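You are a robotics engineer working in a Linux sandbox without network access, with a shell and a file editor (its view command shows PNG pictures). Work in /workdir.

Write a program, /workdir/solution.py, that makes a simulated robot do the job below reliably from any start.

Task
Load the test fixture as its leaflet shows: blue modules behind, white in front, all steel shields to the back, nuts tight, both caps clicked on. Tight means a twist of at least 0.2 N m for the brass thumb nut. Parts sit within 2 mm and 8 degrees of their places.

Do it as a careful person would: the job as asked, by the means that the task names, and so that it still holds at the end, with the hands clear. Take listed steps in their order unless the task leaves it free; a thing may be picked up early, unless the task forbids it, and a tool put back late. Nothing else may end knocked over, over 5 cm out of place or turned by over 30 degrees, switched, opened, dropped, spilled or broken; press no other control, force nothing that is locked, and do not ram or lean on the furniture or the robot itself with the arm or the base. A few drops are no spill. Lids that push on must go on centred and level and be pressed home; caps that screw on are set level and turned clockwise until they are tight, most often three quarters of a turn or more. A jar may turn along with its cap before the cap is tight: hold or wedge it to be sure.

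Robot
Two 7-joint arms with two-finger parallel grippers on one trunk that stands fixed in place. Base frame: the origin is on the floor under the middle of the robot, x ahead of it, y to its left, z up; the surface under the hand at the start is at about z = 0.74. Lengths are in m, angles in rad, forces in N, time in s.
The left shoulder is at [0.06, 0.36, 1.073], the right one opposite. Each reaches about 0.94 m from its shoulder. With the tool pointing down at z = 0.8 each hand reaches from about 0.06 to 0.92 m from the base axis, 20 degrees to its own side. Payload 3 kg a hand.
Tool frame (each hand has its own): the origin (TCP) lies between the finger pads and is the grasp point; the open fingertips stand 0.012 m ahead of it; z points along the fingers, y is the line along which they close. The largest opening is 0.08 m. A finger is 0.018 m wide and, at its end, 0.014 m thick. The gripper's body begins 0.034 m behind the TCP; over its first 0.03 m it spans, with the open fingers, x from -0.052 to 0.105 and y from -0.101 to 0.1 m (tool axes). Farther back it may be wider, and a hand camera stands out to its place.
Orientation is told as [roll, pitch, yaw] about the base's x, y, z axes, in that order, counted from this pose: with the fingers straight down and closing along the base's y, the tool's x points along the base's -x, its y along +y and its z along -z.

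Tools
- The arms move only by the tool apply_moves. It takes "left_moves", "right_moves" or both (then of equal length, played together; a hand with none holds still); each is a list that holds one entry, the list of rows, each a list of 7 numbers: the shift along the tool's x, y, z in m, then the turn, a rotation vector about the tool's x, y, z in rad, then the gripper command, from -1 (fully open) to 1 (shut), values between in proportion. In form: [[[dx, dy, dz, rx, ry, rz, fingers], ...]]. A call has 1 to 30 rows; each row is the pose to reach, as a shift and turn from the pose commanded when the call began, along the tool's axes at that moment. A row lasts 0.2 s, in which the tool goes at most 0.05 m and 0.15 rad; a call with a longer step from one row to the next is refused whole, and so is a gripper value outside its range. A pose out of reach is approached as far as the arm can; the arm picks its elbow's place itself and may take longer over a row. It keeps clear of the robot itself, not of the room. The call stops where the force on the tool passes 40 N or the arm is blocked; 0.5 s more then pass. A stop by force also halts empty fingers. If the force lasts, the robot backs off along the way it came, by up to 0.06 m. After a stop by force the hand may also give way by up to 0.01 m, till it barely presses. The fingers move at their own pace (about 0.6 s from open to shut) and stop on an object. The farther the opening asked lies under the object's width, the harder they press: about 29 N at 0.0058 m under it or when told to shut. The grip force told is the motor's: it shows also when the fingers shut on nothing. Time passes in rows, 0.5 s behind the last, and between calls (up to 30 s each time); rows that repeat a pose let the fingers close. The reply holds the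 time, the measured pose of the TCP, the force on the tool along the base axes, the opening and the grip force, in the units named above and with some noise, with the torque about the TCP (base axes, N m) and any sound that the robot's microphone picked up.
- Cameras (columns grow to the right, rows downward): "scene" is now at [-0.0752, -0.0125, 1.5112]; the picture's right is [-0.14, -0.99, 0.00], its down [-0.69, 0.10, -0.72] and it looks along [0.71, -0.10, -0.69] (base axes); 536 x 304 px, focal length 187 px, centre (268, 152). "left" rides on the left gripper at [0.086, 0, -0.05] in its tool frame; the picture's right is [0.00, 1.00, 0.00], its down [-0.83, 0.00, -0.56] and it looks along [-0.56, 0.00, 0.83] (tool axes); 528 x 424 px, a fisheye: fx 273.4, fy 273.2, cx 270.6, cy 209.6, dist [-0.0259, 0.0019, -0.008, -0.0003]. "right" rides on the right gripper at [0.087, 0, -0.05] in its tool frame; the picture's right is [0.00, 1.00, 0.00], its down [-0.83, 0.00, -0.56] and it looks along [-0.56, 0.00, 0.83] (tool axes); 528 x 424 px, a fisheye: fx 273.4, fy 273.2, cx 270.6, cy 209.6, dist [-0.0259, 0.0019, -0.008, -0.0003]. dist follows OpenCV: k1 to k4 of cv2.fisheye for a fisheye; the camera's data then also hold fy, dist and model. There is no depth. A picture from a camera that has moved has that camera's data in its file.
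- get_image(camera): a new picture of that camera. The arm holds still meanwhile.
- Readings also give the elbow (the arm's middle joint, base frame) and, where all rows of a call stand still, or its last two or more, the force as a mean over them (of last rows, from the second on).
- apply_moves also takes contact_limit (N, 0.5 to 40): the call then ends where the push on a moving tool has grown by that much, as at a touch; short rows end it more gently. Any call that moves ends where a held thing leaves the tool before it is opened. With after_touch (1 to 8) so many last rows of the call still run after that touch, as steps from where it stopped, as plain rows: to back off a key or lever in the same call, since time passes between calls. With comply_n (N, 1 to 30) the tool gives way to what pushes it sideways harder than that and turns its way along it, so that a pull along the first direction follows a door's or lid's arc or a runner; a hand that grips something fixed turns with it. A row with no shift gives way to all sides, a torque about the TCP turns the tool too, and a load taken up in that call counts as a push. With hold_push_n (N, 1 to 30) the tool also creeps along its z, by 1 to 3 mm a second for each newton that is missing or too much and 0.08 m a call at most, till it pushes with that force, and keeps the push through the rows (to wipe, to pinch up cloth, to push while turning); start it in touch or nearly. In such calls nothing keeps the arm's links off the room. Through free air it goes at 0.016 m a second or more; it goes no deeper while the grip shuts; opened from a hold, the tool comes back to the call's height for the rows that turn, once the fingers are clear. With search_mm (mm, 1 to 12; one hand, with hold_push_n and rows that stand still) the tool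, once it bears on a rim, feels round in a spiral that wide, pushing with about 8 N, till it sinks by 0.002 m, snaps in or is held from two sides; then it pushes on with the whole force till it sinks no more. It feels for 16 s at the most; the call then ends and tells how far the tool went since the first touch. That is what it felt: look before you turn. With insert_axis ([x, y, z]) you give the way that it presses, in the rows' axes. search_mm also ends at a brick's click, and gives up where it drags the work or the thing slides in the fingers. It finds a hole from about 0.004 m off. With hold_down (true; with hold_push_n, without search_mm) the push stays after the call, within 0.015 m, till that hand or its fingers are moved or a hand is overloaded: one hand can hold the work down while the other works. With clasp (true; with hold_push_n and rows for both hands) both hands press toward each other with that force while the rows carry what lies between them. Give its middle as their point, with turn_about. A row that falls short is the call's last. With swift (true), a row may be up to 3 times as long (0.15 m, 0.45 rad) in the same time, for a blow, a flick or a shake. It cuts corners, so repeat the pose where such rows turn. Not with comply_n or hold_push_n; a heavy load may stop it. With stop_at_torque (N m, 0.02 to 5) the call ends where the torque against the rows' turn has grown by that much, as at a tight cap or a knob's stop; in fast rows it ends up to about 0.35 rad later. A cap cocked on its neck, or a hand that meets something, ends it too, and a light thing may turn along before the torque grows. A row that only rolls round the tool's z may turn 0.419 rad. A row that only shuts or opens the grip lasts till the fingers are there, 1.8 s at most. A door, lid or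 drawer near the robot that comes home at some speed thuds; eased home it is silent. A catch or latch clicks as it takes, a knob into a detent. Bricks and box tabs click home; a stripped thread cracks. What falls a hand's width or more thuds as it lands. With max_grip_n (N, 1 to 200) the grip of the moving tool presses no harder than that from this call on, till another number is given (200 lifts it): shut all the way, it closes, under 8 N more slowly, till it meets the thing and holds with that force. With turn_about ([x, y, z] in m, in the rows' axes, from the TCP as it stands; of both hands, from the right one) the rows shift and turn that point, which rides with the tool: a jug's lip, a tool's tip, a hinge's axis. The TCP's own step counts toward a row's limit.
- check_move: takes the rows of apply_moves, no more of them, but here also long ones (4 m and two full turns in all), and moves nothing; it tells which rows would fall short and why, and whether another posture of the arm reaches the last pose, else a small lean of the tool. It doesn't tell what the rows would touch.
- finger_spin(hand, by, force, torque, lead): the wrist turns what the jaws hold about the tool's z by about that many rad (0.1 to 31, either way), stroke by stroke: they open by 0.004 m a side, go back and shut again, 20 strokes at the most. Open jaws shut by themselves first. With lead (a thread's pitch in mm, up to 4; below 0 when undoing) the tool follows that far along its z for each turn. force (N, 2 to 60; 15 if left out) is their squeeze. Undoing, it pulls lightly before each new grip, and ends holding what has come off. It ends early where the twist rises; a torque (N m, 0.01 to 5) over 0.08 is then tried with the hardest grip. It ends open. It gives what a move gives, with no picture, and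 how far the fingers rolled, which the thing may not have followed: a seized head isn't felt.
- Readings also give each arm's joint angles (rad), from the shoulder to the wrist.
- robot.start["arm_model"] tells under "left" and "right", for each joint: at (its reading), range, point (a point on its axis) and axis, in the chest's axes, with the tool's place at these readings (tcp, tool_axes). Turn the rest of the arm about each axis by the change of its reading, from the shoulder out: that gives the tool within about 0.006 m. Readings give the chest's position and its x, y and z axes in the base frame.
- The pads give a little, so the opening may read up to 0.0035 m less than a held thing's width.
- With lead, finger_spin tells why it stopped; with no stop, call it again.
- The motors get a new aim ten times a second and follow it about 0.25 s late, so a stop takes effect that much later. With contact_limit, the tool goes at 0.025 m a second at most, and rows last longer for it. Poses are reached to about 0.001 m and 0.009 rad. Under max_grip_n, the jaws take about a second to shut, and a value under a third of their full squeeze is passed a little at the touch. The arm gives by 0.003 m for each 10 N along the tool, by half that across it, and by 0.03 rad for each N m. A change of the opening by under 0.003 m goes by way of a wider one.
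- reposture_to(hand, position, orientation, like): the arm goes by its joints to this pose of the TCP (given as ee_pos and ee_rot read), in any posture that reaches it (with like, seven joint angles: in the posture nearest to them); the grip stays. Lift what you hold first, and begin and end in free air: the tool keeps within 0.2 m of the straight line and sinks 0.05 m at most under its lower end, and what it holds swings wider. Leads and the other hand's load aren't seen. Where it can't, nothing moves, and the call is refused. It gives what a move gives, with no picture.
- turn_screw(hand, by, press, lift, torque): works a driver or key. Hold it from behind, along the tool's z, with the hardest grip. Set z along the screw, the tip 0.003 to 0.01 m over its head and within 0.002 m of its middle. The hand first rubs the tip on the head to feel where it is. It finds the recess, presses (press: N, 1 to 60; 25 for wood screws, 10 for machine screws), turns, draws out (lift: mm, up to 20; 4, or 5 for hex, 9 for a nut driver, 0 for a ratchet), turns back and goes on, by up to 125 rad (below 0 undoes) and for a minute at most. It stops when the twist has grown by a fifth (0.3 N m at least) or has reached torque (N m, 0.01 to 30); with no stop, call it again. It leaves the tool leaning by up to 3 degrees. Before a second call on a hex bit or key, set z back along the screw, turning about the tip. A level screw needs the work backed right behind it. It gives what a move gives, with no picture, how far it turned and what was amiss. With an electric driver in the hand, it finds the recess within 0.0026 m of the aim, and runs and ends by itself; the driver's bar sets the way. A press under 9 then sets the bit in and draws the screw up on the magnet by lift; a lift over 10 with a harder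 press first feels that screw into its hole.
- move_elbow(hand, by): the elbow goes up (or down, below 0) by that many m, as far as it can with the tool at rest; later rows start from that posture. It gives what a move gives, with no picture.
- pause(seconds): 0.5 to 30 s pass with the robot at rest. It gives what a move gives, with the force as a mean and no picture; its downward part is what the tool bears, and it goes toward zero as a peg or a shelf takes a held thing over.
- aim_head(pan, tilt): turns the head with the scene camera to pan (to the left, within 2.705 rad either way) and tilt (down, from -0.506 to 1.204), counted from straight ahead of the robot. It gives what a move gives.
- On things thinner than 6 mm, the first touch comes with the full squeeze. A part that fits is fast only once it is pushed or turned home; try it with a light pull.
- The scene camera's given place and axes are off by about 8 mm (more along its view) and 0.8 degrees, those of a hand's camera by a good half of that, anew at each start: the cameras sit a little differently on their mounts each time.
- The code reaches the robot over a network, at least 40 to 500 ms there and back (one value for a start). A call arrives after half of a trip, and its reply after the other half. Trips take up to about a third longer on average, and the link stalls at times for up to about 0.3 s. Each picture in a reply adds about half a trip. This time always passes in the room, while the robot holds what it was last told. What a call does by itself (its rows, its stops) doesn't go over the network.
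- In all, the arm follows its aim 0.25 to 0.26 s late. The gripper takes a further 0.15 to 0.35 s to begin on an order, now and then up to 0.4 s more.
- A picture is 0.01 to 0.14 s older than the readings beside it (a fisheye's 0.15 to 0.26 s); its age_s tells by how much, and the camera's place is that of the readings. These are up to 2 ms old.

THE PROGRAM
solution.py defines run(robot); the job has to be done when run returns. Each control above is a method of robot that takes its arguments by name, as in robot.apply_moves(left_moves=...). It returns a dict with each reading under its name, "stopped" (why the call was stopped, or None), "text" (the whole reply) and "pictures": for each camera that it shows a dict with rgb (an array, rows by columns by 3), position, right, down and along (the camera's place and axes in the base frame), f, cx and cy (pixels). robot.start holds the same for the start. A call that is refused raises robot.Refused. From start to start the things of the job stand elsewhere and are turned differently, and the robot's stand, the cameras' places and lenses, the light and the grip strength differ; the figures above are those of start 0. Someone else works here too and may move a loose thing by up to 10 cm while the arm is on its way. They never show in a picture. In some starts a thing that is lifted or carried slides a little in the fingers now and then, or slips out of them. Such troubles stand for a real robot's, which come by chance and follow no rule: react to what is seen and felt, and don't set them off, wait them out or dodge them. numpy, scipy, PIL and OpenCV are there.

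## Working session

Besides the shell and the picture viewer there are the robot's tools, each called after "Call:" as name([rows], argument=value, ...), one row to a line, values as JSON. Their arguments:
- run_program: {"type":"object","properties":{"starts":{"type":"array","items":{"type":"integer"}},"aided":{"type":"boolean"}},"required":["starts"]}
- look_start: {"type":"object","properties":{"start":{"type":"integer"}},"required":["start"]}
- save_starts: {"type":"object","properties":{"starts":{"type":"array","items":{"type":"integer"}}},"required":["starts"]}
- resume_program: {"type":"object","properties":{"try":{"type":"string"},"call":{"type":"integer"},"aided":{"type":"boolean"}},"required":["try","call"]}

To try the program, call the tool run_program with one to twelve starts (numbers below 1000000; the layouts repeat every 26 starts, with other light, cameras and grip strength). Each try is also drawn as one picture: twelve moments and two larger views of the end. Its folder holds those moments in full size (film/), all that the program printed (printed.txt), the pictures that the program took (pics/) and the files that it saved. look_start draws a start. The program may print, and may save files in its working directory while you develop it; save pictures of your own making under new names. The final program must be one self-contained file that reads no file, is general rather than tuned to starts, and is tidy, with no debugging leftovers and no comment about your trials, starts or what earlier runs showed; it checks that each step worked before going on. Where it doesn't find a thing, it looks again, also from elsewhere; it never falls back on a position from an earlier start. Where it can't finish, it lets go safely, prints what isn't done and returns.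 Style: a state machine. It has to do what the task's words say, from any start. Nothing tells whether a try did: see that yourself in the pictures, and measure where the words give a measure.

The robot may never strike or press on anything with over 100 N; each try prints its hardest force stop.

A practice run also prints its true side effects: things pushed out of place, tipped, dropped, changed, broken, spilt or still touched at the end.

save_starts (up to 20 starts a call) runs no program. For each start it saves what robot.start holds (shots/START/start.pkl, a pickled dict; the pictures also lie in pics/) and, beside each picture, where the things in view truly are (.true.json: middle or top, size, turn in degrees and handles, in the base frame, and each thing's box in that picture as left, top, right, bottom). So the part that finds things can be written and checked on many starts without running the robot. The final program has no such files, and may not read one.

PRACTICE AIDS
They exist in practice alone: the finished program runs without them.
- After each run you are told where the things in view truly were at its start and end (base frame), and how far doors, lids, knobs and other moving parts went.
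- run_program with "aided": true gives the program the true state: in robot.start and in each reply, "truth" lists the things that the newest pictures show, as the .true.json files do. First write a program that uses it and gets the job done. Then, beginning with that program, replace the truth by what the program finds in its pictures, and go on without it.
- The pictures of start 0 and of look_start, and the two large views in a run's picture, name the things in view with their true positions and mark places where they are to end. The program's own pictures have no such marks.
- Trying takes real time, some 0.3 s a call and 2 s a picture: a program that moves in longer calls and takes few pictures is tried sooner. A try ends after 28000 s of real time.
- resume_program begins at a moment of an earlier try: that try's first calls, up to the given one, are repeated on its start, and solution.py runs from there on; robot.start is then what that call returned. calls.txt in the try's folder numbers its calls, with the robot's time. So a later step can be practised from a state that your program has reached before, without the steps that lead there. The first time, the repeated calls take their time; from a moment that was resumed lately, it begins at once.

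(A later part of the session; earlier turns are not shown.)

View /workdir/view/a.png

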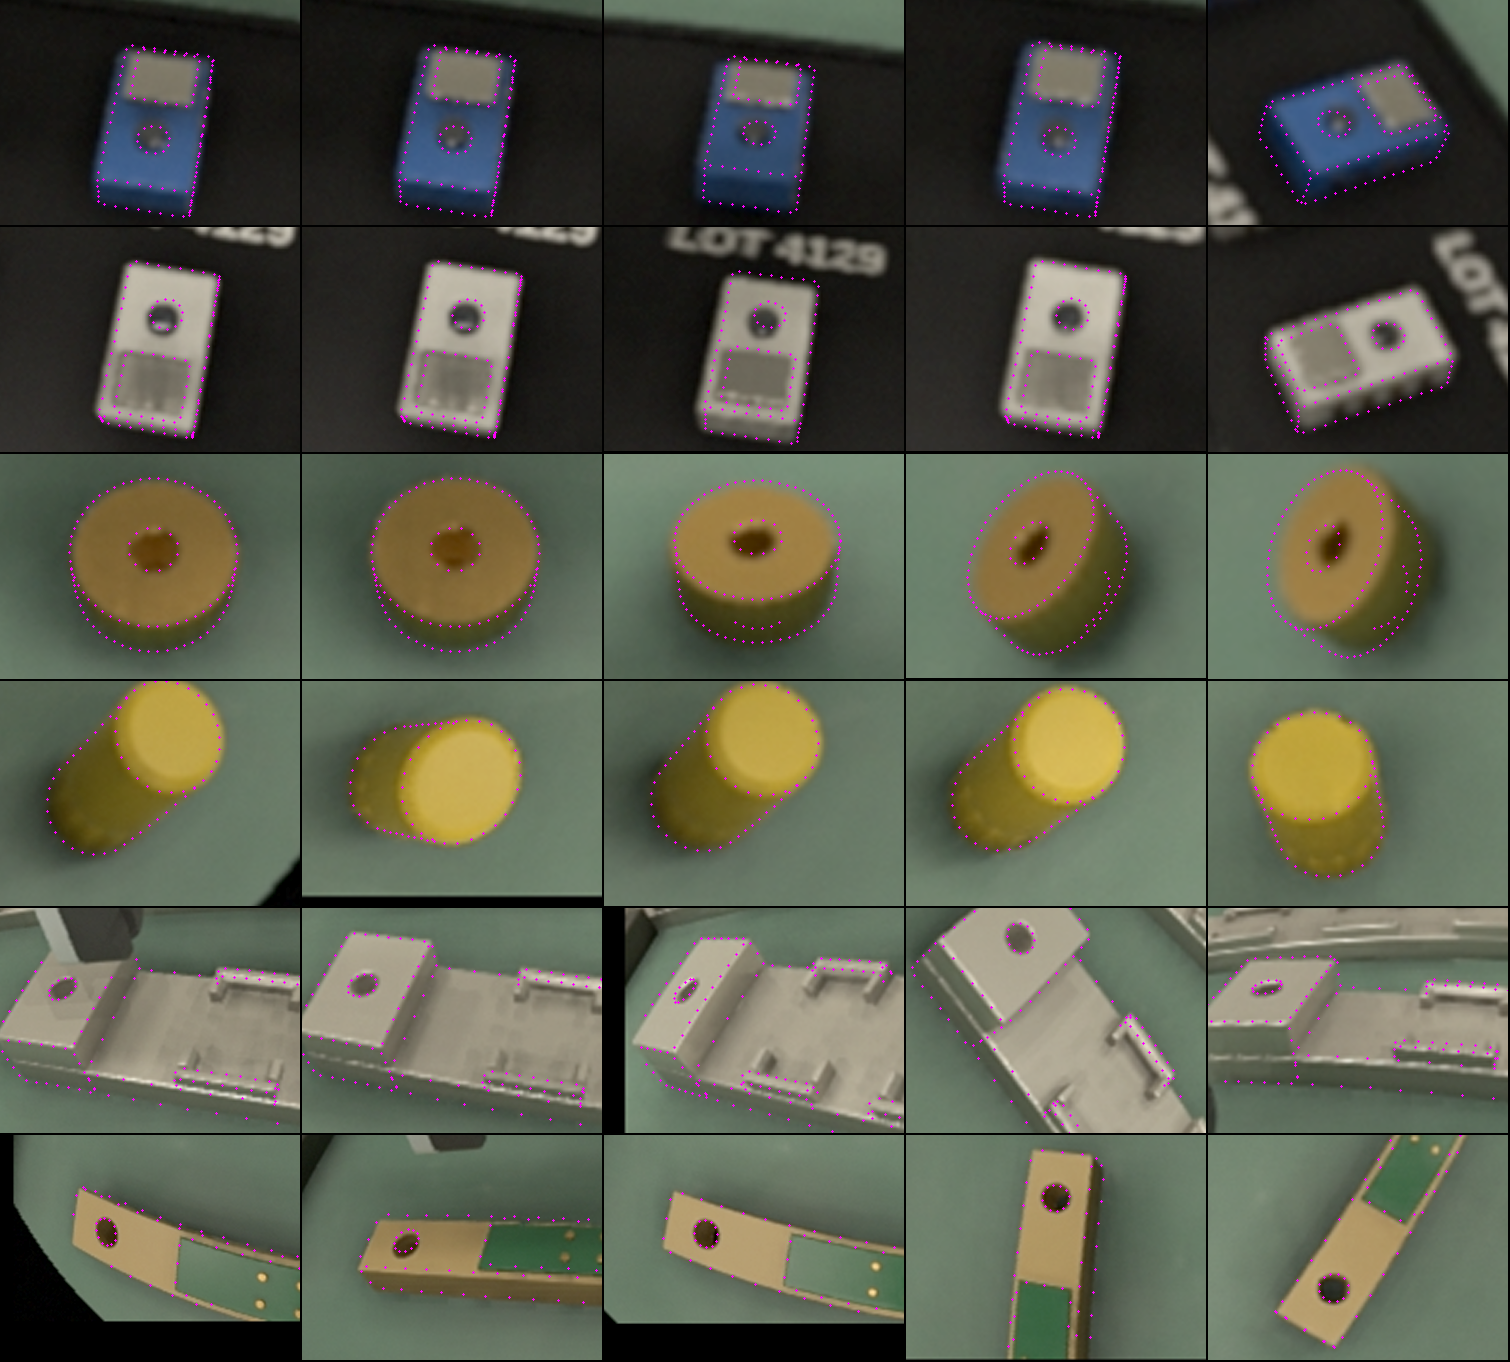

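```bash
cd /workdir && ls . src tools && cat src/0_head.py src/1_arm.py
```

```text
.:
cal0.npy
cal0i.npy
pics
runs
shots
solution.py
src
start0
tools
view

src:
0_head.py
1_arm.py
2_view.py
3_shape.py

tools:
ba.py
ba1.py
base.py
base2.py
dev.py
devwrap.py
kin.py
m.py
mont.py
ortho.py
t1.py
t2.py
t3.py
"""Loads the test fixture: two nest bars, ten modules, two contact bars, four nuts, two caps.

A state machine (class Job) finds the fixture and calibrates both hand cameras on it. Then it takes the
leaflet's steps in their order: look at a part, plan a grasp, pick, carry, set down, check. A part that one
grasp cannot bring home is set down on the table and taken anew. Lengths are in m and angles in rad.
"""
import itertools

import cv2
import numpy as np
from scipy import ndimage
from scipy.spatial.transform import Rotation

MM = 1e-3
DEG = np.pi / 180
X, Y, Z = np.eye(3)

TABLE_Z = .74
PLATE_HEIGHT = 14 * MM

# The fixture's own frame lies on the plate, midway between the terminals: x to the back, y to the left.
TERMINAL_Y = 55 * MM
FRONT_ROW, BACK_ROW = 44.2 * MM, 116.2 * MM
STUD_Y = 122 * MM
STUD_HEIGHT = 41 * MM
POCKETS_Y = np.arange(-2, 3) * 38 * MM


class Trouble(Exception):
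    """A step went wrong in a way that a fresh look may put right."""


class CannotFinish(Exception):
    """The job cannot go on."""


# ------------------------------------------------------------------------------------------- geometry

def norm(v):
    return np.linalg.norm(v, axis=-1)


def unit(v):
    return v / np.maximum(norm(v), 1e-12)[..., None]


def dot(a, b):
    return (a * b).sum(-1)


def wrap(angle):
    return (angle + np.pi) % (2 * np.pi) - np.pi


def pose(position=(0, 0, 0), turn=(0, 0, 0)):
    """4 x 4 pose from a position and a rotation vector."""
    T = np.eye(4)
    T[:3, :3] = Rotation.from_rotvec(turn).as_matrix()
    T[:3, 3] = position
    return T


def origin(T):
    return T[..., :3, 3]


def apply(T, points):
    return np.asarray(points) @ np.swapaxes(T[..., :3, :3], -1, -2) + (origin(T) if T.ndim == 2 else origin(T)[..., None, :])


def shifted(T, by):
    T = T.copy()
    T[..., :3, 3] += by
    return T


def nudged(T, motion):
    """T shifted by motion[:3] and turned about its own origin by motion[3:], both in base axes."""
    T = shifted(T, motion[:3])
    T[:3, :3] = Rotation.from_rotvec(motion[3:]).as_matrix() @ T[:3, :3]
    return T


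def motion_between(A, B):
    """The motion that nudges A into B."""
    return np.r_[origin(B) - origin(A), Rotation.from_matrix(B[:3, :3] @ A[:3, :3].T).as_rotvec()]


def heading_of(v):
    return np.arctan2(v[..., 1], v[..., 0])


def tool_pose(position, heading=0., pitch=0., roll=0.):
    """Fingers down with the camera facing along heading; pitch leans the fingertips that way."""
    return pose(position, heading * Z) @ pose(turn=-pitch * Y) @ pose(turn=roll * X) @ pose(turn=np.pi * Y)


def grid(*axes):
    return np.stack(np.meshgrid(*axes, indexing='ij'), -1)


def entry_into_boxes(eye, rays, low, high):
    """How many ray lengths from the eye each ray enters the first of some axis-aligned boxes."""
    inverse = 1 / np.where(abs(rays) < 1e-9, 1e-9, rays)[..., None, :]
    a, b = (low - eye) * inverse, (high - eye) * inverse
    near, far = np.minimum(a, b).max(-1), np.maximum(a, b).min(-1)
    return np.where((near < far) & (near > 0), near, np.inf).min(-1, initial=np.inf)


inv = np.linalg.inv


# ------------------------------------------------------------------------------------------- the arms

class Link:
    """Calls the robot and keeps its newest readings and all that it heard."""

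    def __init__(self, robot):
        self.robot = robot
        self.readings = robot.start
        self.sounds = []

    def call(self, control, **arguments):
        self.readings = getattr(self.robot, control)(**arguments)
        if self.readings.get('heard'):
            self.sounds.append(str(self.readings['heard']))
        return self.readings


class Arm:
    ARM_LENGTH, HAND_LENGTH, WRIST_OFFSET = .7194, .207, .088
    TWIST_RANGE = 150 * DEG
    FULL_OPENING = .08
    CAMERA, GAZE = np.array([.087, 0, -.05]), np.array([-.563, 0, .826])

    def __init__(self, link, side):
        self.link, self.side = link, side
        self.sign = 1 if side == 'left' else -1
        self.shoulder = np.array([.06, .36 * self.sign, 1.073])
        self.home = tool_pose([.5, .56 * self.sign, 1.])
        self.mount = np.eye(4)                # the camera's true pose, counted from its stated one
        self.balance = np.ones(3)             # colour gains that even out the camera's cast
        self.opening = self.FULL_OPENING
        self.aim, self.samples = self.pose, 0  # the commanded pose, and how many readings bear it out

    def read(self, name):
        return np.array(self.link.readings[f'{self.side}_{name}'], float)

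    @property
    def pose(self):
        roll, pitch, yaw = self.read('ee_rot')
        return tool_pose(self.read('ee_pos'), yaw, -pitch, roll)

    @property
    def width(self):
        return float(self.read('width'))

    @property
    def force(self):
        return self.read('mean force' if f'{self.side}_mean force' in self.link.readings else 'wrist_force')

    def slack(self, T):
        """How much farther than these poses the arm could stretch."""
        z = T[..., :3, 2]
        wrist = origin(T) - self.HAND_LENGTH * z - self.shoulder
        along = dot(wrist, z)
        return self.ARM_LENGTH - np.hypot(along, norm(wrist - along[..., None] * z) - self.WRIST_OFFSET)

    def wrist_axes(self, position, z):
        """The tool's x and y with the last joint in the middle of its range."""
        forearm = unit((position - self.HAND_LENGTH * z - self.shoulder) * [1, 1, 0]) - .3 * Z
        x = unit(dot(forearm, z)[..., None] * z - forearm)
        x = unit(x + self.sign * np.cross(z, x))
        return x, np.cross(z, x)

    def twist(self, T):
        """How far these poses take the last joint from the middle of its range."""
        x, y = self.wrist_axes(origin(T), T[..., :3, 2])
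        return np.arctan2(dot(T[..., :3, 0], y), dot(T[..., :3, 0], x))

    def reaches(self, T, slack=5 * MM):
        outward = unit((origin(T) - self.shoulder) * [1, 1, 0])
        return (self.slack(T) > slack) & (abs(self.twist(T)) < self.TWIST_RANGE) & (dot(T[..., :3, 2], outward) > -.45)

    def way(self, start, goal, step=.04):
        """Poses on the straight line to the goal, the wrist turning the way round that its joint allows."""
        twists = self.twist(start), self.twist(goal)
        lean = np.arccos(np.clip(start[:3, 2] @ goal[:3, 2], -1, 1))
        count = max(norm(origin(goal) - origin(start)) / step, (abs(twists[1] - twists[0]) + 1.3 * lean) / .1)
        poses = []
        for t in np.linspace(0, 1, int(count) + 2)[1:]:
            T = (1 - t) * start + t * goal
            z, twist = unit(T[:3, 2]), (1 - t) * twists[0] + t * twists[1]
            x, y = self.wrist_axes(origin(T), z)
            x = x * np.cos(twist) + y * np.sin(twist)
            T[:3, :3] = np.stack([x, np.cross(z, x), z], 1)
            poses.append(T)
        return poses

    def follow(self, poses, free=True, **options):
        """Moves through the poses; tells why it stopped early, or None. free: they end out of contact."""
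        steps = [self.aim]
        for T in poses:
            last, motion = steps[-1], motion_between(steps[-1], T)
            count = int(max(norm(motion[:3]) / .047, norm(motion[3:]) / .142)) + 1
            steps += [nudged(last, motion * (i + 1) / count) for i in range(count)]
        for first in range(1, len(steps), 30):
            batch = steps[first:first + 30]
            fingers = 1 - 2 * self.opening / self.FULL_OPENING
            rows = [[*motion_between(np.eye(4), inv(self.aim) @ T).tolist(), fingers] for T in batch]
            stopped = self.link.call('apply_moves', **{f'{self.side}_moves': [rows]}, **options)['stopped']
            self.aim = batch[-1]
            error = motion_between(self.aim, self.pose)
            if stopped or (free and (norm(error[:3]) > 4 * MM or norm(error[3:]) > .03)):
                self.aim, self.samples = self.pose, 0
                return stopped or 'fell short'
        if free:
            self.samples = min(self.samples + 1, 6)
            self.aim = nudged(self.aim, error / (self.samples + 1))
        return None

    def move(self, goal, step=.04, rest=0, **options):
        return self.follow(self.way(self.aim, goal, step) + [goal] * rest, **options)

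    def grip(self, opening, **options):
        self.opening = float(np.clip(opening, 0, self.FULL_OPENING))
        self.follow([self.aim] * 2, free=False, **options)

    def viewpoint(self, target, distance, heading=0., pitch=0., roll=0.):
        """The tool pose from which the camera looks straight at the target."""
        T = tool_pose(target, heading, pitch, roll)
        return shifted(T, -T[:3, :3] @ (self.CAMERA + distance * self.GAZE))

    def picture(self):
        return View(self.link.robot.get_image(camera=self.side)['pictures'][self.side], self)
```

```bash
cd /workdir && cat src/2_view.py src/3_shape.py
```

```text
# ------------------------------------------------------------------------------------------- pictures

class View:
    """One picture of a hand camera (a fisheye)."""

    def __init__(self, picture, arm):
        self.arm, self.tool = arm, arm.pose
        self.image = cv2.GaussianBlur(np.asarray(picture['rgb'], np.float32), (0, 0), .6)
        axes = np.stack([picture['right'], picture['down'], picture['along']], 1)
        self.stated = pose(picture['position'], Rotation.from_matrix(axes).as_rotvec())
        self.focus = np.array([picture['f'], picture['fy']])
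        self.centre = np.array([picture['cx'], picture['cy']])
        self.lens = np.r_[np.array(picture['dist'])[::-1], 1]
        gap = arm.width / 2 / MM
        self.hand = np.array([[(-10, gap - .5, -8), (10, gap + 16, 13)], [(-10, -gap - 16, -8), (10, .5 - gap, 13)],
                              [(-12, gap + 5, -18), (12, gap + 24, -4)], [(-12, -gap - 24, -18), (12, -gap - 5, -4)],
                              [(-12, gap + 8, -40), (12, gap + 30, -16)], [(-12, -gap - 30, -40), (12, -gap - 8, -16)],
                              [(-22, -105, -100), (22, 105, -32)]]) * MM

    @property
    def camera(self):
        return self.stated @ self.arm.mount

    @property
    def eye(self):
        return origin(self.camera)

    def project(self, points):
        q = apply(inv(self.camera), points)
        radius = np.maximum(np.hypot(q[..., 0], q[..., 1]), 1e-12)
        angle = np.minimum(np.arctan2(radius, q[..., 2]), 1.3)
        return q[..., :2] * (angle * np.polyval(self.lens, angle ** 2) / radius)[..., None] * self.focus + self.centre

    def frames(self, pixels):
        """Which pixels lie well inside the picture's lit circle."""
        size = np.array(self.image.shape[1::-1])
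        return (pixels > 5).all(-1) & (pixels < size - 6).all(-1) & (norm((pixels - self.centre) / self.focus) < .98)

    def sees(self, points):
        """Which points are in the picture and not behind the camera's own hand."""
        to_tool = inv(self.tool)
        eye = apply(to_tool, self.eye)
        behind = entry_into_boxes(eye, apply(to_tool, points) - eye, self.hand[:, 0], self.hand[:, 1]) < 1
        return self.frames(self.project(points)) & ~behind

    def sample(self, pixels):
        """The colours at a two-dimensional array of pixels."""
        return cv2.remap(self.image, pixels.astype(np.float32), None, cv2.INTER_LINEAR, borderMode=cv2.BORDER_REPLICATE)

    def likeness(self, colour, points):
        """From 0 to 1, how much a two-dimensional array of points has the named colour."""
        return likeness(colour, self.sample(self.project(points)) * self.arm.balance)


TABLE_COLOUR = np.array([88., 116., 94.])


def likeness(colour, rgb):
    def above(value, limit, margin):
        return np.clip(.5 + (value - limit) / (2 * margin), 0, 1)

    r, g, b = np.moveaxis(np.log(rgb + 6), -1, 0)
    warm, cold, light = r - g, b - g, rgb.mean(-1)
    if colour == 'table':
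        return above(-warm, .13, .04) * above(warm, -.5, .06) * above(-abs(cold + .18), -.2, .05) * above(light, 38, 8)
    if colour == 'green':
        return above(-warm, .42, .12) * above(-cold, .15, .1)
    if colour == 'red':
        return above(warm, .65, .15)
    if colour == 'yellow':
        return above(-cold, .75, .3) * above(-abs(warm - .15), -.22, .06)
    if colour == 'brass':
        return np.maximum(above(-cold, .33, .1) * above(-abs(warm - .22), -.3, .06), above(light, 215, 15) * above(r - b, .15, .05))
    if colour == 'blue':
        return above(b - r, .4, .15) * above(cold, .15, .1)
    if colour == 'pale':
        return above(warm, -.12, .04) * above(b - r, -.4, .08) * above(r - b, -.25, .08) * above(light, 68, 18)
    if colour == 'dark':
        return above(-light, -85, 25) * above(warm, -.16, .05) * above(b - r, -.6, .1) * above(r - b, -.4, .1)
    raise ValueError(colour)


# ------------------------------------------------------------------------------------------- shapes

def rectangle(x0, x1, y0, y1):
    return np.array([(x0, y0), (x1, y0), (x1, y1), (x0, y1)], float)


def circle(radius, x=0., y=0.):
    angles = np.linspace(0, 2 * np.pi, 28 if radius > 7 else 12, endpoint=False)
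    return np.stack([x + radius * np.cos(angles), y + radius * np.sin(angles)], 1)


class Shape:
    """What a thing looks like: points along its edges, coloured spots and boxes that block the view. Built in mm."""

    def __init__(self, spacing):
        self.spacing = spacing
        self.edges = np.zeros((0, 4, 3))       # point, tangent and the normals of the two faces that meet there
        self.sharp = np.zeros(0, bool)         # other edges show only against the background
        self.boxes = np.zeros((0, 2, 3))
        self.spots = {}                        # colour: points and their normals

    def edge(self, a, b, first, second, sharp=True):
        count = int(norm(b - a) / self.spacing) + 1
        new = [((a + (b - a) * (i + .5) / count) * MM, unit(b - a), first, second) for i in range(count)]
        self.edges, self.sharp = np.concatenate([self.edges, new]), np.r_[self.sharp, [sharp] * count]

    def spot(self, colour, points, normal=Z):
        new = [(np.array(point) * MM, normal) for point in points]
        self.spots[colour] = np.concatenate([self.spots.get(colour, np.zeros((0, 2, 3))), new])
        return self

    def mark(self, outline, z, normal=Z):
        corners = np.c_[outline, np.full(len(outline), z)]
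        for a, b in zip(corners, np.roll(corners, -1, 0)):
            self.edge(a, b, normal, normal)
        return self

    def prism(self, outline, z0, z1, colour=None, ends=(True, True)):
        corners, rise, square = np.c_[outline, np.full(len(outline), z0)], (z1 - z0) * Z, len(outline) == 4
        following = np.roll(corners, -1, 0)
        normals = unit(np.cross(following - corners, Z))
        for a, b, normal, before in zip(corners, following, normals, np.roll(normals, 1, 0)):
            if ends[0]:
                self.edge(a, b, normal, -Z)
            if ends[1]:
                self.edge(a + rise, b + rise, normal, Z)
            self.edge(a, a + rise, normal, before, square)
            if colour:
                count = int(norm(b - a) / self.spacing / 3) + 1
                self.spot(colour, [a + (b - a) * (i + .5) / count + rise * t for i in range(count) for t in (.25, .75)], normal)
        middle, half = corners.mean(0), np.ptp(corners, axis=0) * (.5 if square else .37)
        self.boxes = np.concatenate([self.boxes, [[(middle - half) * MM, (middle + half + rise) * MM]]])
        return self

    def hides(self, T, eye, points):
        to_shape = inv(T)
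        eye = apply(to_shape, eye)
        margin = .4 * MM
        return entry_into_boxes(eye, apply(to_shape, points) - eye, self.boxes[:, 0] + margin, self.boxes[:, 1] - margin) < 1


def fixture_shape(with_plate):
    shape = Shape(5)
    for side in (-1, 1):
        shape.mark(circle(13, 0, side * TERMINAL_Y / MM), 0)
        shape.prism(circle(4, 0, side * TERMINAL_Y / MM), 0, 10, ends=(False, False))
        for row in (FRONT_ROW, BACK_ROW):
            shape.prism(circle(3, row / MM, side * STUD_Y / MM), 2, 36, ends=(False, False))
        for x in (-10, 140):
            shape.mark(circle(3.8, x, side * 140), .5)
    if with_plate:
        shape.spacing = 12
        shape.prism(rectangle(-20, 150, -150, 150), -PLATE_HEIGHT / MM, 0)
    return shape


def module_shape(colour):
    shape = Shape(2).prism(rectangle(-13, 13, -7.2, 7.2), 0, 8, colour)
    shape.mark(circle(2.6, -5), 8.3).mark(rectangle(2, 12, -5, 5), 8.6)
    shape.spot(colour, [(x, y, 8) for x in (-10.5, -6, -1.5) for y in (-5, 5)] + [(-10.5, 0, 8)])
    return shape.spot(colour, [(x, y, 0) for x in (-10, -5, 0, 5, 10) for y in (-4, 0, 4)], -Z)


def nut_shape():
    shape = Shape(2.5).prism(circle(12.6), 5, 15, 'brass').prism(circle(6), 0, 5, 'brass')
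    shape.mark(circle(3.8), 15).mark(circle(3.8), 0, -Z)
    return shape.spot('brass', [(*p, 15) for p in circle(9)]).spot('brass', [(*p, 5) for p in circle(10)], -Z)


def cap_shape(colour):
    shape = Shape(2.5).prism(circle(8.8), 0, 22, colour).mark(circle(5), 0, -Z)
    return shape.spot(colour, [(*p, 22) for p in circle(6)]).spot(colour, [(*p, 0) for p in circle(6.9)], -Z)


def nest_shape():
    shape = Shape(7).prism(rectangle(-17, 17, -110, 110), 0, 8)
    shape.spacing = 3.5
    for side in (-1, 1):
        y = side * STUD_Y / MM
        shape.prism(rectangle(-17, 17, y - 12, y + 12), 0, 17).mark(circle(3.75, 0, y), 17).mark(circle(3.75, 0, y), 0, -Z)
        shape.spot('pale', [(*p, 17) for p in rectangle(-11, 11, y - 8, y + 8)])
        for y in POCKETS_Y / MM:
            shape.prism(rectangle(side * 15.4 - 1.4, side * 15.4 + 1.4, y - 10.8, y + 10.8), 8, 11.5, ends=(False, True))
    for z, normal in ((8, Z), (0, -Z)):
        shape.spot('pale', [(x, y, z) for x in (-9, 9) for y in range(-95, 96, 19)], normal)
    for side in (-1, 1):
        shape.spot('pale', [(17 * side, y, 4) for y in range(-120, 121, 30)], side * X)
    return shape


def contact_shape():
    shape = Shape(6).prism(rectangle(-8, 8, -134, 134), 0, 10, 'brass').mark(rectangle(-6.5, 6.5, -100, 100), 11)
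    for side in (-1, 1):
        shape.mark(circle(3.5, 0, side * STUD_Y / MM), 10).mark(circle(3.5, 0, side * STUD_Y / MM), 0, -Z)
        shape.spot('brass', [(x, side * y, 10) for x in (-4, 4) for y in (105, 113, 130)])
    shape.spot('green', [(0, y, 11) for y in range(-95, 96, 5)])
    return shape.spot('brass', [(0, y, 0) for y in range(-95, 96, 19)], -Z)


# ------------------------------------------------------------------------------------------- fitting shapes to pictures

class Edges:
    """The visible edges of a shape in one view, with the picture's contrast on lines across them."""
    STEP = .5

    def __init__(self, shape, T, view, span, blockers=()):
        self.view = view
        sight = apply(inv(T), view.eye) - shape.edges[:, 0]
        first, second = dot(sight, shape.edges[:, 2]) > 0, dot(sight, shape.edges[:, 3]) > 0
        edges = shape.edges[(first ^ second) | (first & shape.sharp)]
        edges = edges[in_sight(apply(T, edges[:, 0]), view, [(shape, T), *blockers])]
        self.points, self.count = edges[:, 0], len(edges)
        if not self.count:
            return
        points = apply(T, self.points)
        self.pixels = view.project(points)
        slopes = (view.project(points[:, None] + 1e-4 * np.eye(3)) - self.pixels[:, None]) / 1e-4
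        along = unit(np.einsum('nij,ni->nj', slopes, edges[:, 1] @ T[:3, :3].T))
        self.across = along[:, ::-1] * [1, -1]
        pull = np.einsum('nij,nj->ni', slopes, self.across)
        self.jacobian = np.c_[pull, np.cross(points - origin(T), pull)]     # pixels for each unit of motion
        offsets = np.arange(-span - 1, span + 1.1, self.STEP)
        strip = view.sample(self.pixels[:, None] + self.across[:, None] * offsets[:, None])
        slope = norm(strip[:, 2:] - strip[:, :-2]) / (.06 * strip[:, 1:-1].mean(-1) + 4)
        before, here, after = slope[:, :-2], slope[:, 1:-1], slope[:, 2:]
        self.strength = np.where((here > before) & (here >= after), here ** 2 / (1 + here ** 2), 0)
        between = (before - after) / np.minimum(before - 2 * here + after, -1e-6) / 2
        self.offsets = offsets[2:-2] + self.STEP * np.clip(between, -.5, .5)

    def nearest(self, tolerance):
        """For each point, how many pixels off its best match in the picture lies, and how good that is."""
        merit = self.strength * np.exp(-.5 * (self.offsets / tolerance) ** 2)
        rows, best = np.arange(self.count), merit.argmax(1)
        return self.offsets[rows, best], merit[rows, best]


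def in_sight(points, view, blockers):
    seen, eye = view.sees(points), view.eye
    for shape, T in blockers:
        seen &= ~shape.hides(T, eye, points)
    return seen


def edges_in(views, shape, T, span, blockers):
    return [edges for edges in (Edges(shape, T, view, span, blockers) for view in views) if edges.count]


def freedom(x=0., y=0., z=0., tilt=0., yaw=0.):
    """The motions that a fit may make, one column each, from typical sizes in mm and degrees."""
    sizes = np.array([x * MM, y * MM, z * MM, tilt * DEG, tilt * DEG, yaw * DEG])
    return np.diag(sizes)[:, sizes > 0]


def fit(shape, T, views, motions, blockers=(), span=12):
    """Moves a shape onto the edges in the pictures: a random search, then least squares."""
    found = edges_in(views, shape, T, span, blockers)
    if not found:
        return T
    strength = np.concatenate([edges.strength for edges in found])
    jacobian = np.concatenate([edges.jacobian for edges in found]) @ motions
    random, best = np.random.default_rng(0), np.zeros(motions.shape[1])
    for spread, tolerance in ((1, 2), (.4, 1.3), (.15, .9)):
        bell = -.5 * (np.arange(-8, 9) * Edges.STEP / tolerance) ** 2
        merit = np.exp(ndimage.grey_dilation(np.log(strength + 1e-3), structure=bell[None]))
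        merit[:, [0, -1]] = 0
        trials = best + spread * np.r_[[0 * best], random.normal(size=(120 * len(best), len(best)))]
        columns = np.clip((trials @ jacobian.T + span) / Edges.STEP + .5, 0, merit.shape[1] - 1).astype(int)
        best = trials[(merit[np.arange(len(merit)), columns].mean(1) - .004 * dot(trials, trials)).argmax()]
    T = nudged(T, motions @ best)
    for tolerance in (1.6, 1.1, .8):
        found = edges_in(views, shape, T, 4, blockers)
        if not found:
            break
        offsets, merit = np.concatenate([edges.nearest(tolerance) for edges in found], 1)
        jacobian = np.concatenate([edges.jacobian for edges in found]) @ motions
        weighted = jacobian.T * merit
        step = np.linalg.solve(weighted @ jacobian + np.eye(len(best)), weighted @ offsets - best)
        T, best = nudged(T, motions @ step), best + step
    return T


def edge_support(shape, T, views, blockers=()):
    found = edges_in(views, shape, T, 3, blockers)
    return sum(edges.nearest(1.)[1].sum() for edges in found) / (sum(edges.count for edges in found) + 8)


def colour_support(shape, T, views, blockers=()):
    total, count = 0., 1.
    for view, (colour, spots) in itertools.product(views, shape.spots.items()):
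        points = apply(T, spots[:, 0])
        weights = np.clip(dot(unit(view.eye - points), spots[:, 1] @ T[:3, :3].T) - .15, 0, 1)
        weights *= in_sight(points, view, [(shape, T), *blockers])
        total, count = total + weights @ view.likeness(colour, points[None])[0], count + weights.sum()
    return total / count


def calibrate(fixture, views, arms):
    """Fits the fixture's pose and the cameras' mounts to pictures of the fixture from many sides."""
    whole, marks = fixture_shape(True), fixture_shape(False)
    typical = np.r_[50, 50, 2, 100, np.tile([5, 5, 5, 10, 10, 10], len(arms))] * 1e-3

    def adopt(values):
        values = values * typical
        for arm, mount in zip(arms, values[4:].reshape(-1, 6)):
            arm.mount = pose(mount[:3], mount[3:])
        return nudged(fixture, np.r_[values[:3], 0, 0, values[3]])

    def residuals(values):
        T = adopt(values)
        return np.concatenate([dot(e.view.project(apply(T, e.points)) - e.pixels, e.across) for e in found]) - offsets

    values = np.zeros(len(typical))
    adopt(values)
    seen = [fit(whole, fixture, [view], freedom(7, 7, 3, 0, 1), span=36) for view in views]
    seen = [fit(whole, T, [view], freedom(2, 2, 2, .5, .5)) for T, view in zip(seen, views)]
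    for tolerance in (2, 2, 1.2, .8):
        found = [edges for T, view in zip(seen, views) for edges in edges_in([view], marks, T, 5, ())]
        offsets, merit = np.concatenate([edges.nearest(tolerance) for edges in found], 1)
        for scale in (8, 3, 1, .5):
            error = residuals(values)
            jacobian = np.stack([(residuals(values + d) - error) / .01 for d in .01 * np.eye(len(values))], 1)
            weighted = jacobian.T * merit / (1 + (error / scale / tolerance) ** 2)
            values = values - np.linalg.solve(weighted @ jacobian + np.eye(len(values)), weighted @ error + values)
        seen = [adopt(values)] * len(views)
    return seen[0], min(edge_support(marks, seen[0], [view for view in views if view.arm is arm]) for arm in arms)
```

```bash
cd /workdir && cat tools/dev.py tools/devwrap.py tools/t1.py tools/t3.py tools/m.py; ls runs 2>/dev/null | head -50; ls
```

```text
import glob,pickle,sys,os,time
for _f in sorted(glob.glob('/workdir/src/[0-9]*.py')): exec(compile(open(_f).read(),_f,'exec'))
np.set_printoptions(precision=2,suppress=True,linewidth=200)
def replies(d):
    if not os.path.isdir(d): d=sorted(glob.glob('/workdir/runs/%s*'%d))[-1] if not os.path.isdir('/workdir/runs/'+d) else '/workdir/runs/'+d
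    f=open(d+'/replies.pkl','rb'); out=[]
    while True:
        try: out.append(pickle.load(f))
        except Exception: return out
class Dummy: pass
def views_of(d):
    R=replies(d); rb=Dummy(); rb.start=R[0][2]; link=Link(rb); arms={s:Arm(link,s) for s in('left','right')}; V=[]
    for i,(n,kw,r) in enumerate(R):
        if n=='get_image':
            v=View(r['pictures'][kw['camera']],arms[kw['camera']]); v.truth=r.get('truth'); v.n=i; v.raw=r['pictures'][kw['camera']]['rgb']; V.append(v)
        elif n!='check_move': link.readings=r
    return V,arms
def save(f,ims,cols):
    ims=[np.clip(i,0,255).astype(np.uint8) for i in ims]; ims=[np.dstack([i]*3) if i.ndim==2 else i for i in ims]
    H=max(i.shape[0] for i in ims); W=max(i.shape[1] for i in ims)
    ims=[cv2.copyMakeBorder(np.ascontiguousarray(i),0,H-i.shape[0]+2,0,W-i.shape[1]+2,0) for i in ims]
    while len(ims)%cols: ims.append(ims[0]*0)
    cv2.imwrite(f,np.vstack([np.hstack(ims[i:i+cols]) for i in range(0,len(ims),cols)])[...,::-1])
def crop(v,centre,half=50,sc=3,pts=(),text='',halfy=None):
    halfy=halfy or half; c=v.project(np.asarray(centre)); M=np.array([[-sc,0,sc*(half+c[0])],[0,-sc,sc*(halfy+c[1])]],float)
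    im=cv2.warpAffine(np.asarray(v.raw),M,(int(2*half*sc),int(2*halfy*sc)),flags=cv2.INTER_CUBIC); im=(255*(im/255.)**.75).astype(np.uint8)
    for P,col in zip(pts,[(255,0,255),(0,255,255),(255,255,0),(255,0,0)]*9):
        for u in v.project(P)@M[:,:2].T+M[:,2]: cv2.circle(im,(int(round(u[0])),int(round(u[1]))),1,col,-1)
    cv2.putText(im,text,(3,12),0,.42,(255,255,0)); return im


# ---- development wrapper
import pickle as _pk, sys as _sys, time as _time
class _Rec:
    def __init__(s, robot):
        s._r = robot; s.Refused = robot.Refused; s._f = open('replies.pkl', 'wb'); s.n = 0
        s.start = robot.start if 'left_ee_pos' in robot.start else robot.pause(seconds=.5)
        _pk.dump(('start', {}, dict(s.start)), s._f); s.last = s.start
    def __getattr__(s, name):
        def f(**kw):
            r = getattr(s._r, name)(**kw); s.n += 1; s.last = r
            _pk.dump((name, kw, dict(r)), s._f); s._f.flush(); return r
        return f
_run = run
def run(robot):
    global REC
    REC = _Rec(robot); out = _sys.stdout; _sys.stdout = open('log.txt', 'w', buffering=1)
    try: _run(REC)
    finally: print('cpu', round(_time.process_time()), 'calls', REC.n); _sys.stdout = out
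exec(open('tools/dev.py').read())
RUNS=['021_start0','022_start7','022_start16','022_start22','022_start5','022_start10']
def cal(d):
    V,A=views_of(d); F,q=calibrate(pose([.736,-.046,.754],[0,0,.01]),V[2:11]+V[13:],[A['left'],A['right']]); return V,A,F,q
if __name__=='__main__':
  for d in RUNS:
    t=time.time(); V,A,F,q=cal(d)
    print(d,origin(F)*1e3,round(heading_of(F[:3,0])*1e3,1),round(q,2),*[motion_between(np.eye(4),a.mount)*1e3 for a in A.values()],round(time.time()-t,1))
    o=[]
    for x,y in itertools.product((-10,140),(-140,140)):
        o.append(origin(inv(F)@fit(Shape(5).mark(circle(3.8),0),F@pose(np.array([x,y,.5])*MM),V,freedom(1,1,1)))*1e3)
    for x,y in itertools.product((44.5,116.5),(-122,122)):
        o.append(origin(inv(F)@fit(Shape(2).prism(circle(3),0,34,ends=(0,0)),F@pose(np.array([x,y,2])*MM),V,freedom(1,1)))[:2]*1e3)
    print('   ',*[a.round(1) for a in o])
__name__='x'; exec(open('tools/t1.py').read())
V,A,F,q=cal('021_start0'); C={}
for f in glob.glob('runs/004_start0/*.pkl')+glob.glob('runs/005_start0/*.pkl'):
    r=pickle.load(open(f,'rb')); side=list(r['pictures'])[0]
    if side=='scene': continue
    v=View(r['pictures'][side],A[side]); v.raw=r['pictures'][side]['rgb']; ref=[u for u in V if u.arm is A[side]][0]; v.tool=v.stated@inv(ref.stated)@ref.tool; C[f[5:8]+os.path.basename(f)[:-4]]=v
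F,q=calibrate(F,[v for k,v in C.items() if k[:3]=='005' and k[3] in 'lr' and k[4].isdigit()],list(A.values())); print(origin(F)*1e3,heading_of(F[:3,0]),q)
ALL=V+list(C.values())
def best(p,n=4): return sorted([v for v in ALL if v.sees(np.array(p)+.012*np.r_[np.eye(3),-np.eye(3)]).all()],key=lambda v:norm(v.eye-p))[:n]
ims=[]
for name,sh,p,yaw,at in [('blue',module_shape('blue'),[.847,.235,.744],-9,0),('white',module_shape('pale'),[.796,.244,.744],171,0),('nut',nut_shape(),[.618,.29,.74],0,0),('cap',cap_shape('yellow'),[.629,-.13,.74],0,0),('nest',nest_shape(),[.81,-.393,.74],-10,.1),('con',contact_shape(),[.728,-.381,.74],-3,.11)]:
    T=pose(p,yaw*DEG*Z); c=apply(T,[0,at,.007]); vs=best(c,5); T=fit(sh,T,vs+V[:2],freedom(3,3,0,0,1),span=20); print(name,origin(T)*1e3,origin(fit(sh,T,vs,freedom(1,1,1,0,1)))*1e3,round(edge_support(sh,T,vs),2),round(colour_support(sh,T,vs),2))
    for v in vs:
        e=Edges(sh,T,v,3); h=(6.5 if not at else 10)/norm(v.eye-c); ims.append(crop(v,c,h,150/h,[apply(T,e.points)],halfy=h*.75))
save('view/a.png',ims,5)
import sys,pickle,numpy as np,cv2,os
# usage: m.py out cols scale files...
out,cols,sc=sys.argv[1],int(sys.argv[2]),float(sys.argv[3])
ims=[]
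for f in sys.argv[4:]:
    if f.endswith('.pkl'):
        r=pickle.load(open(f,'rb')); p=list(r['pictures'].values())[0]; im=np.ascontiguousarray(p['rgb'][::-1,::-1,::-1])
    else:
        im=cv2.imread(f)
        if im.shape[:2]==(424,528): im=np.ascontiguousarray(im[::-1,::-1])
    im=cv2.resize(im,None,fx=sc,fy=sc,interpolation=cv2.INTER_CUBIC if sc>1 else cv2.INTER_AREA)
    cv2.putText(im,os.path.basename(f)[:-4],(4,14),0,.5,(0,255,255),1)
    ims.append(im)
H=max(i.shape[0] for i in ims); W=max(i.shape[1] for i in ims)
ims=[cv2.copyMakeBorder(i,0,H-i.shape[0],0,W-i.shape[1],0) for i in ims]
while len(ims)%cols: ims.append(ims[0]*0)
cv2.imwrite(out,np.vstack([np.hstack(ims[i:i+cols]) for i in range(0,len(ims),cols)]))
002_start1
004_start0
005_start0
006_start7
007_start0
008_start0
009_start0
010_start0
011_start0
012_start0
012_start1
012_start2
013_start1
014_start1
015_start1
016_start1
017_start1
018_start1
019_start1
020_start1
021_start0
022_start10
022_start16
022_start22
022_start5
022_start7
023_start10
cal0.npy
cal0i.npy
pics
runs
shots
solution.py
src
start0
tools
view
```

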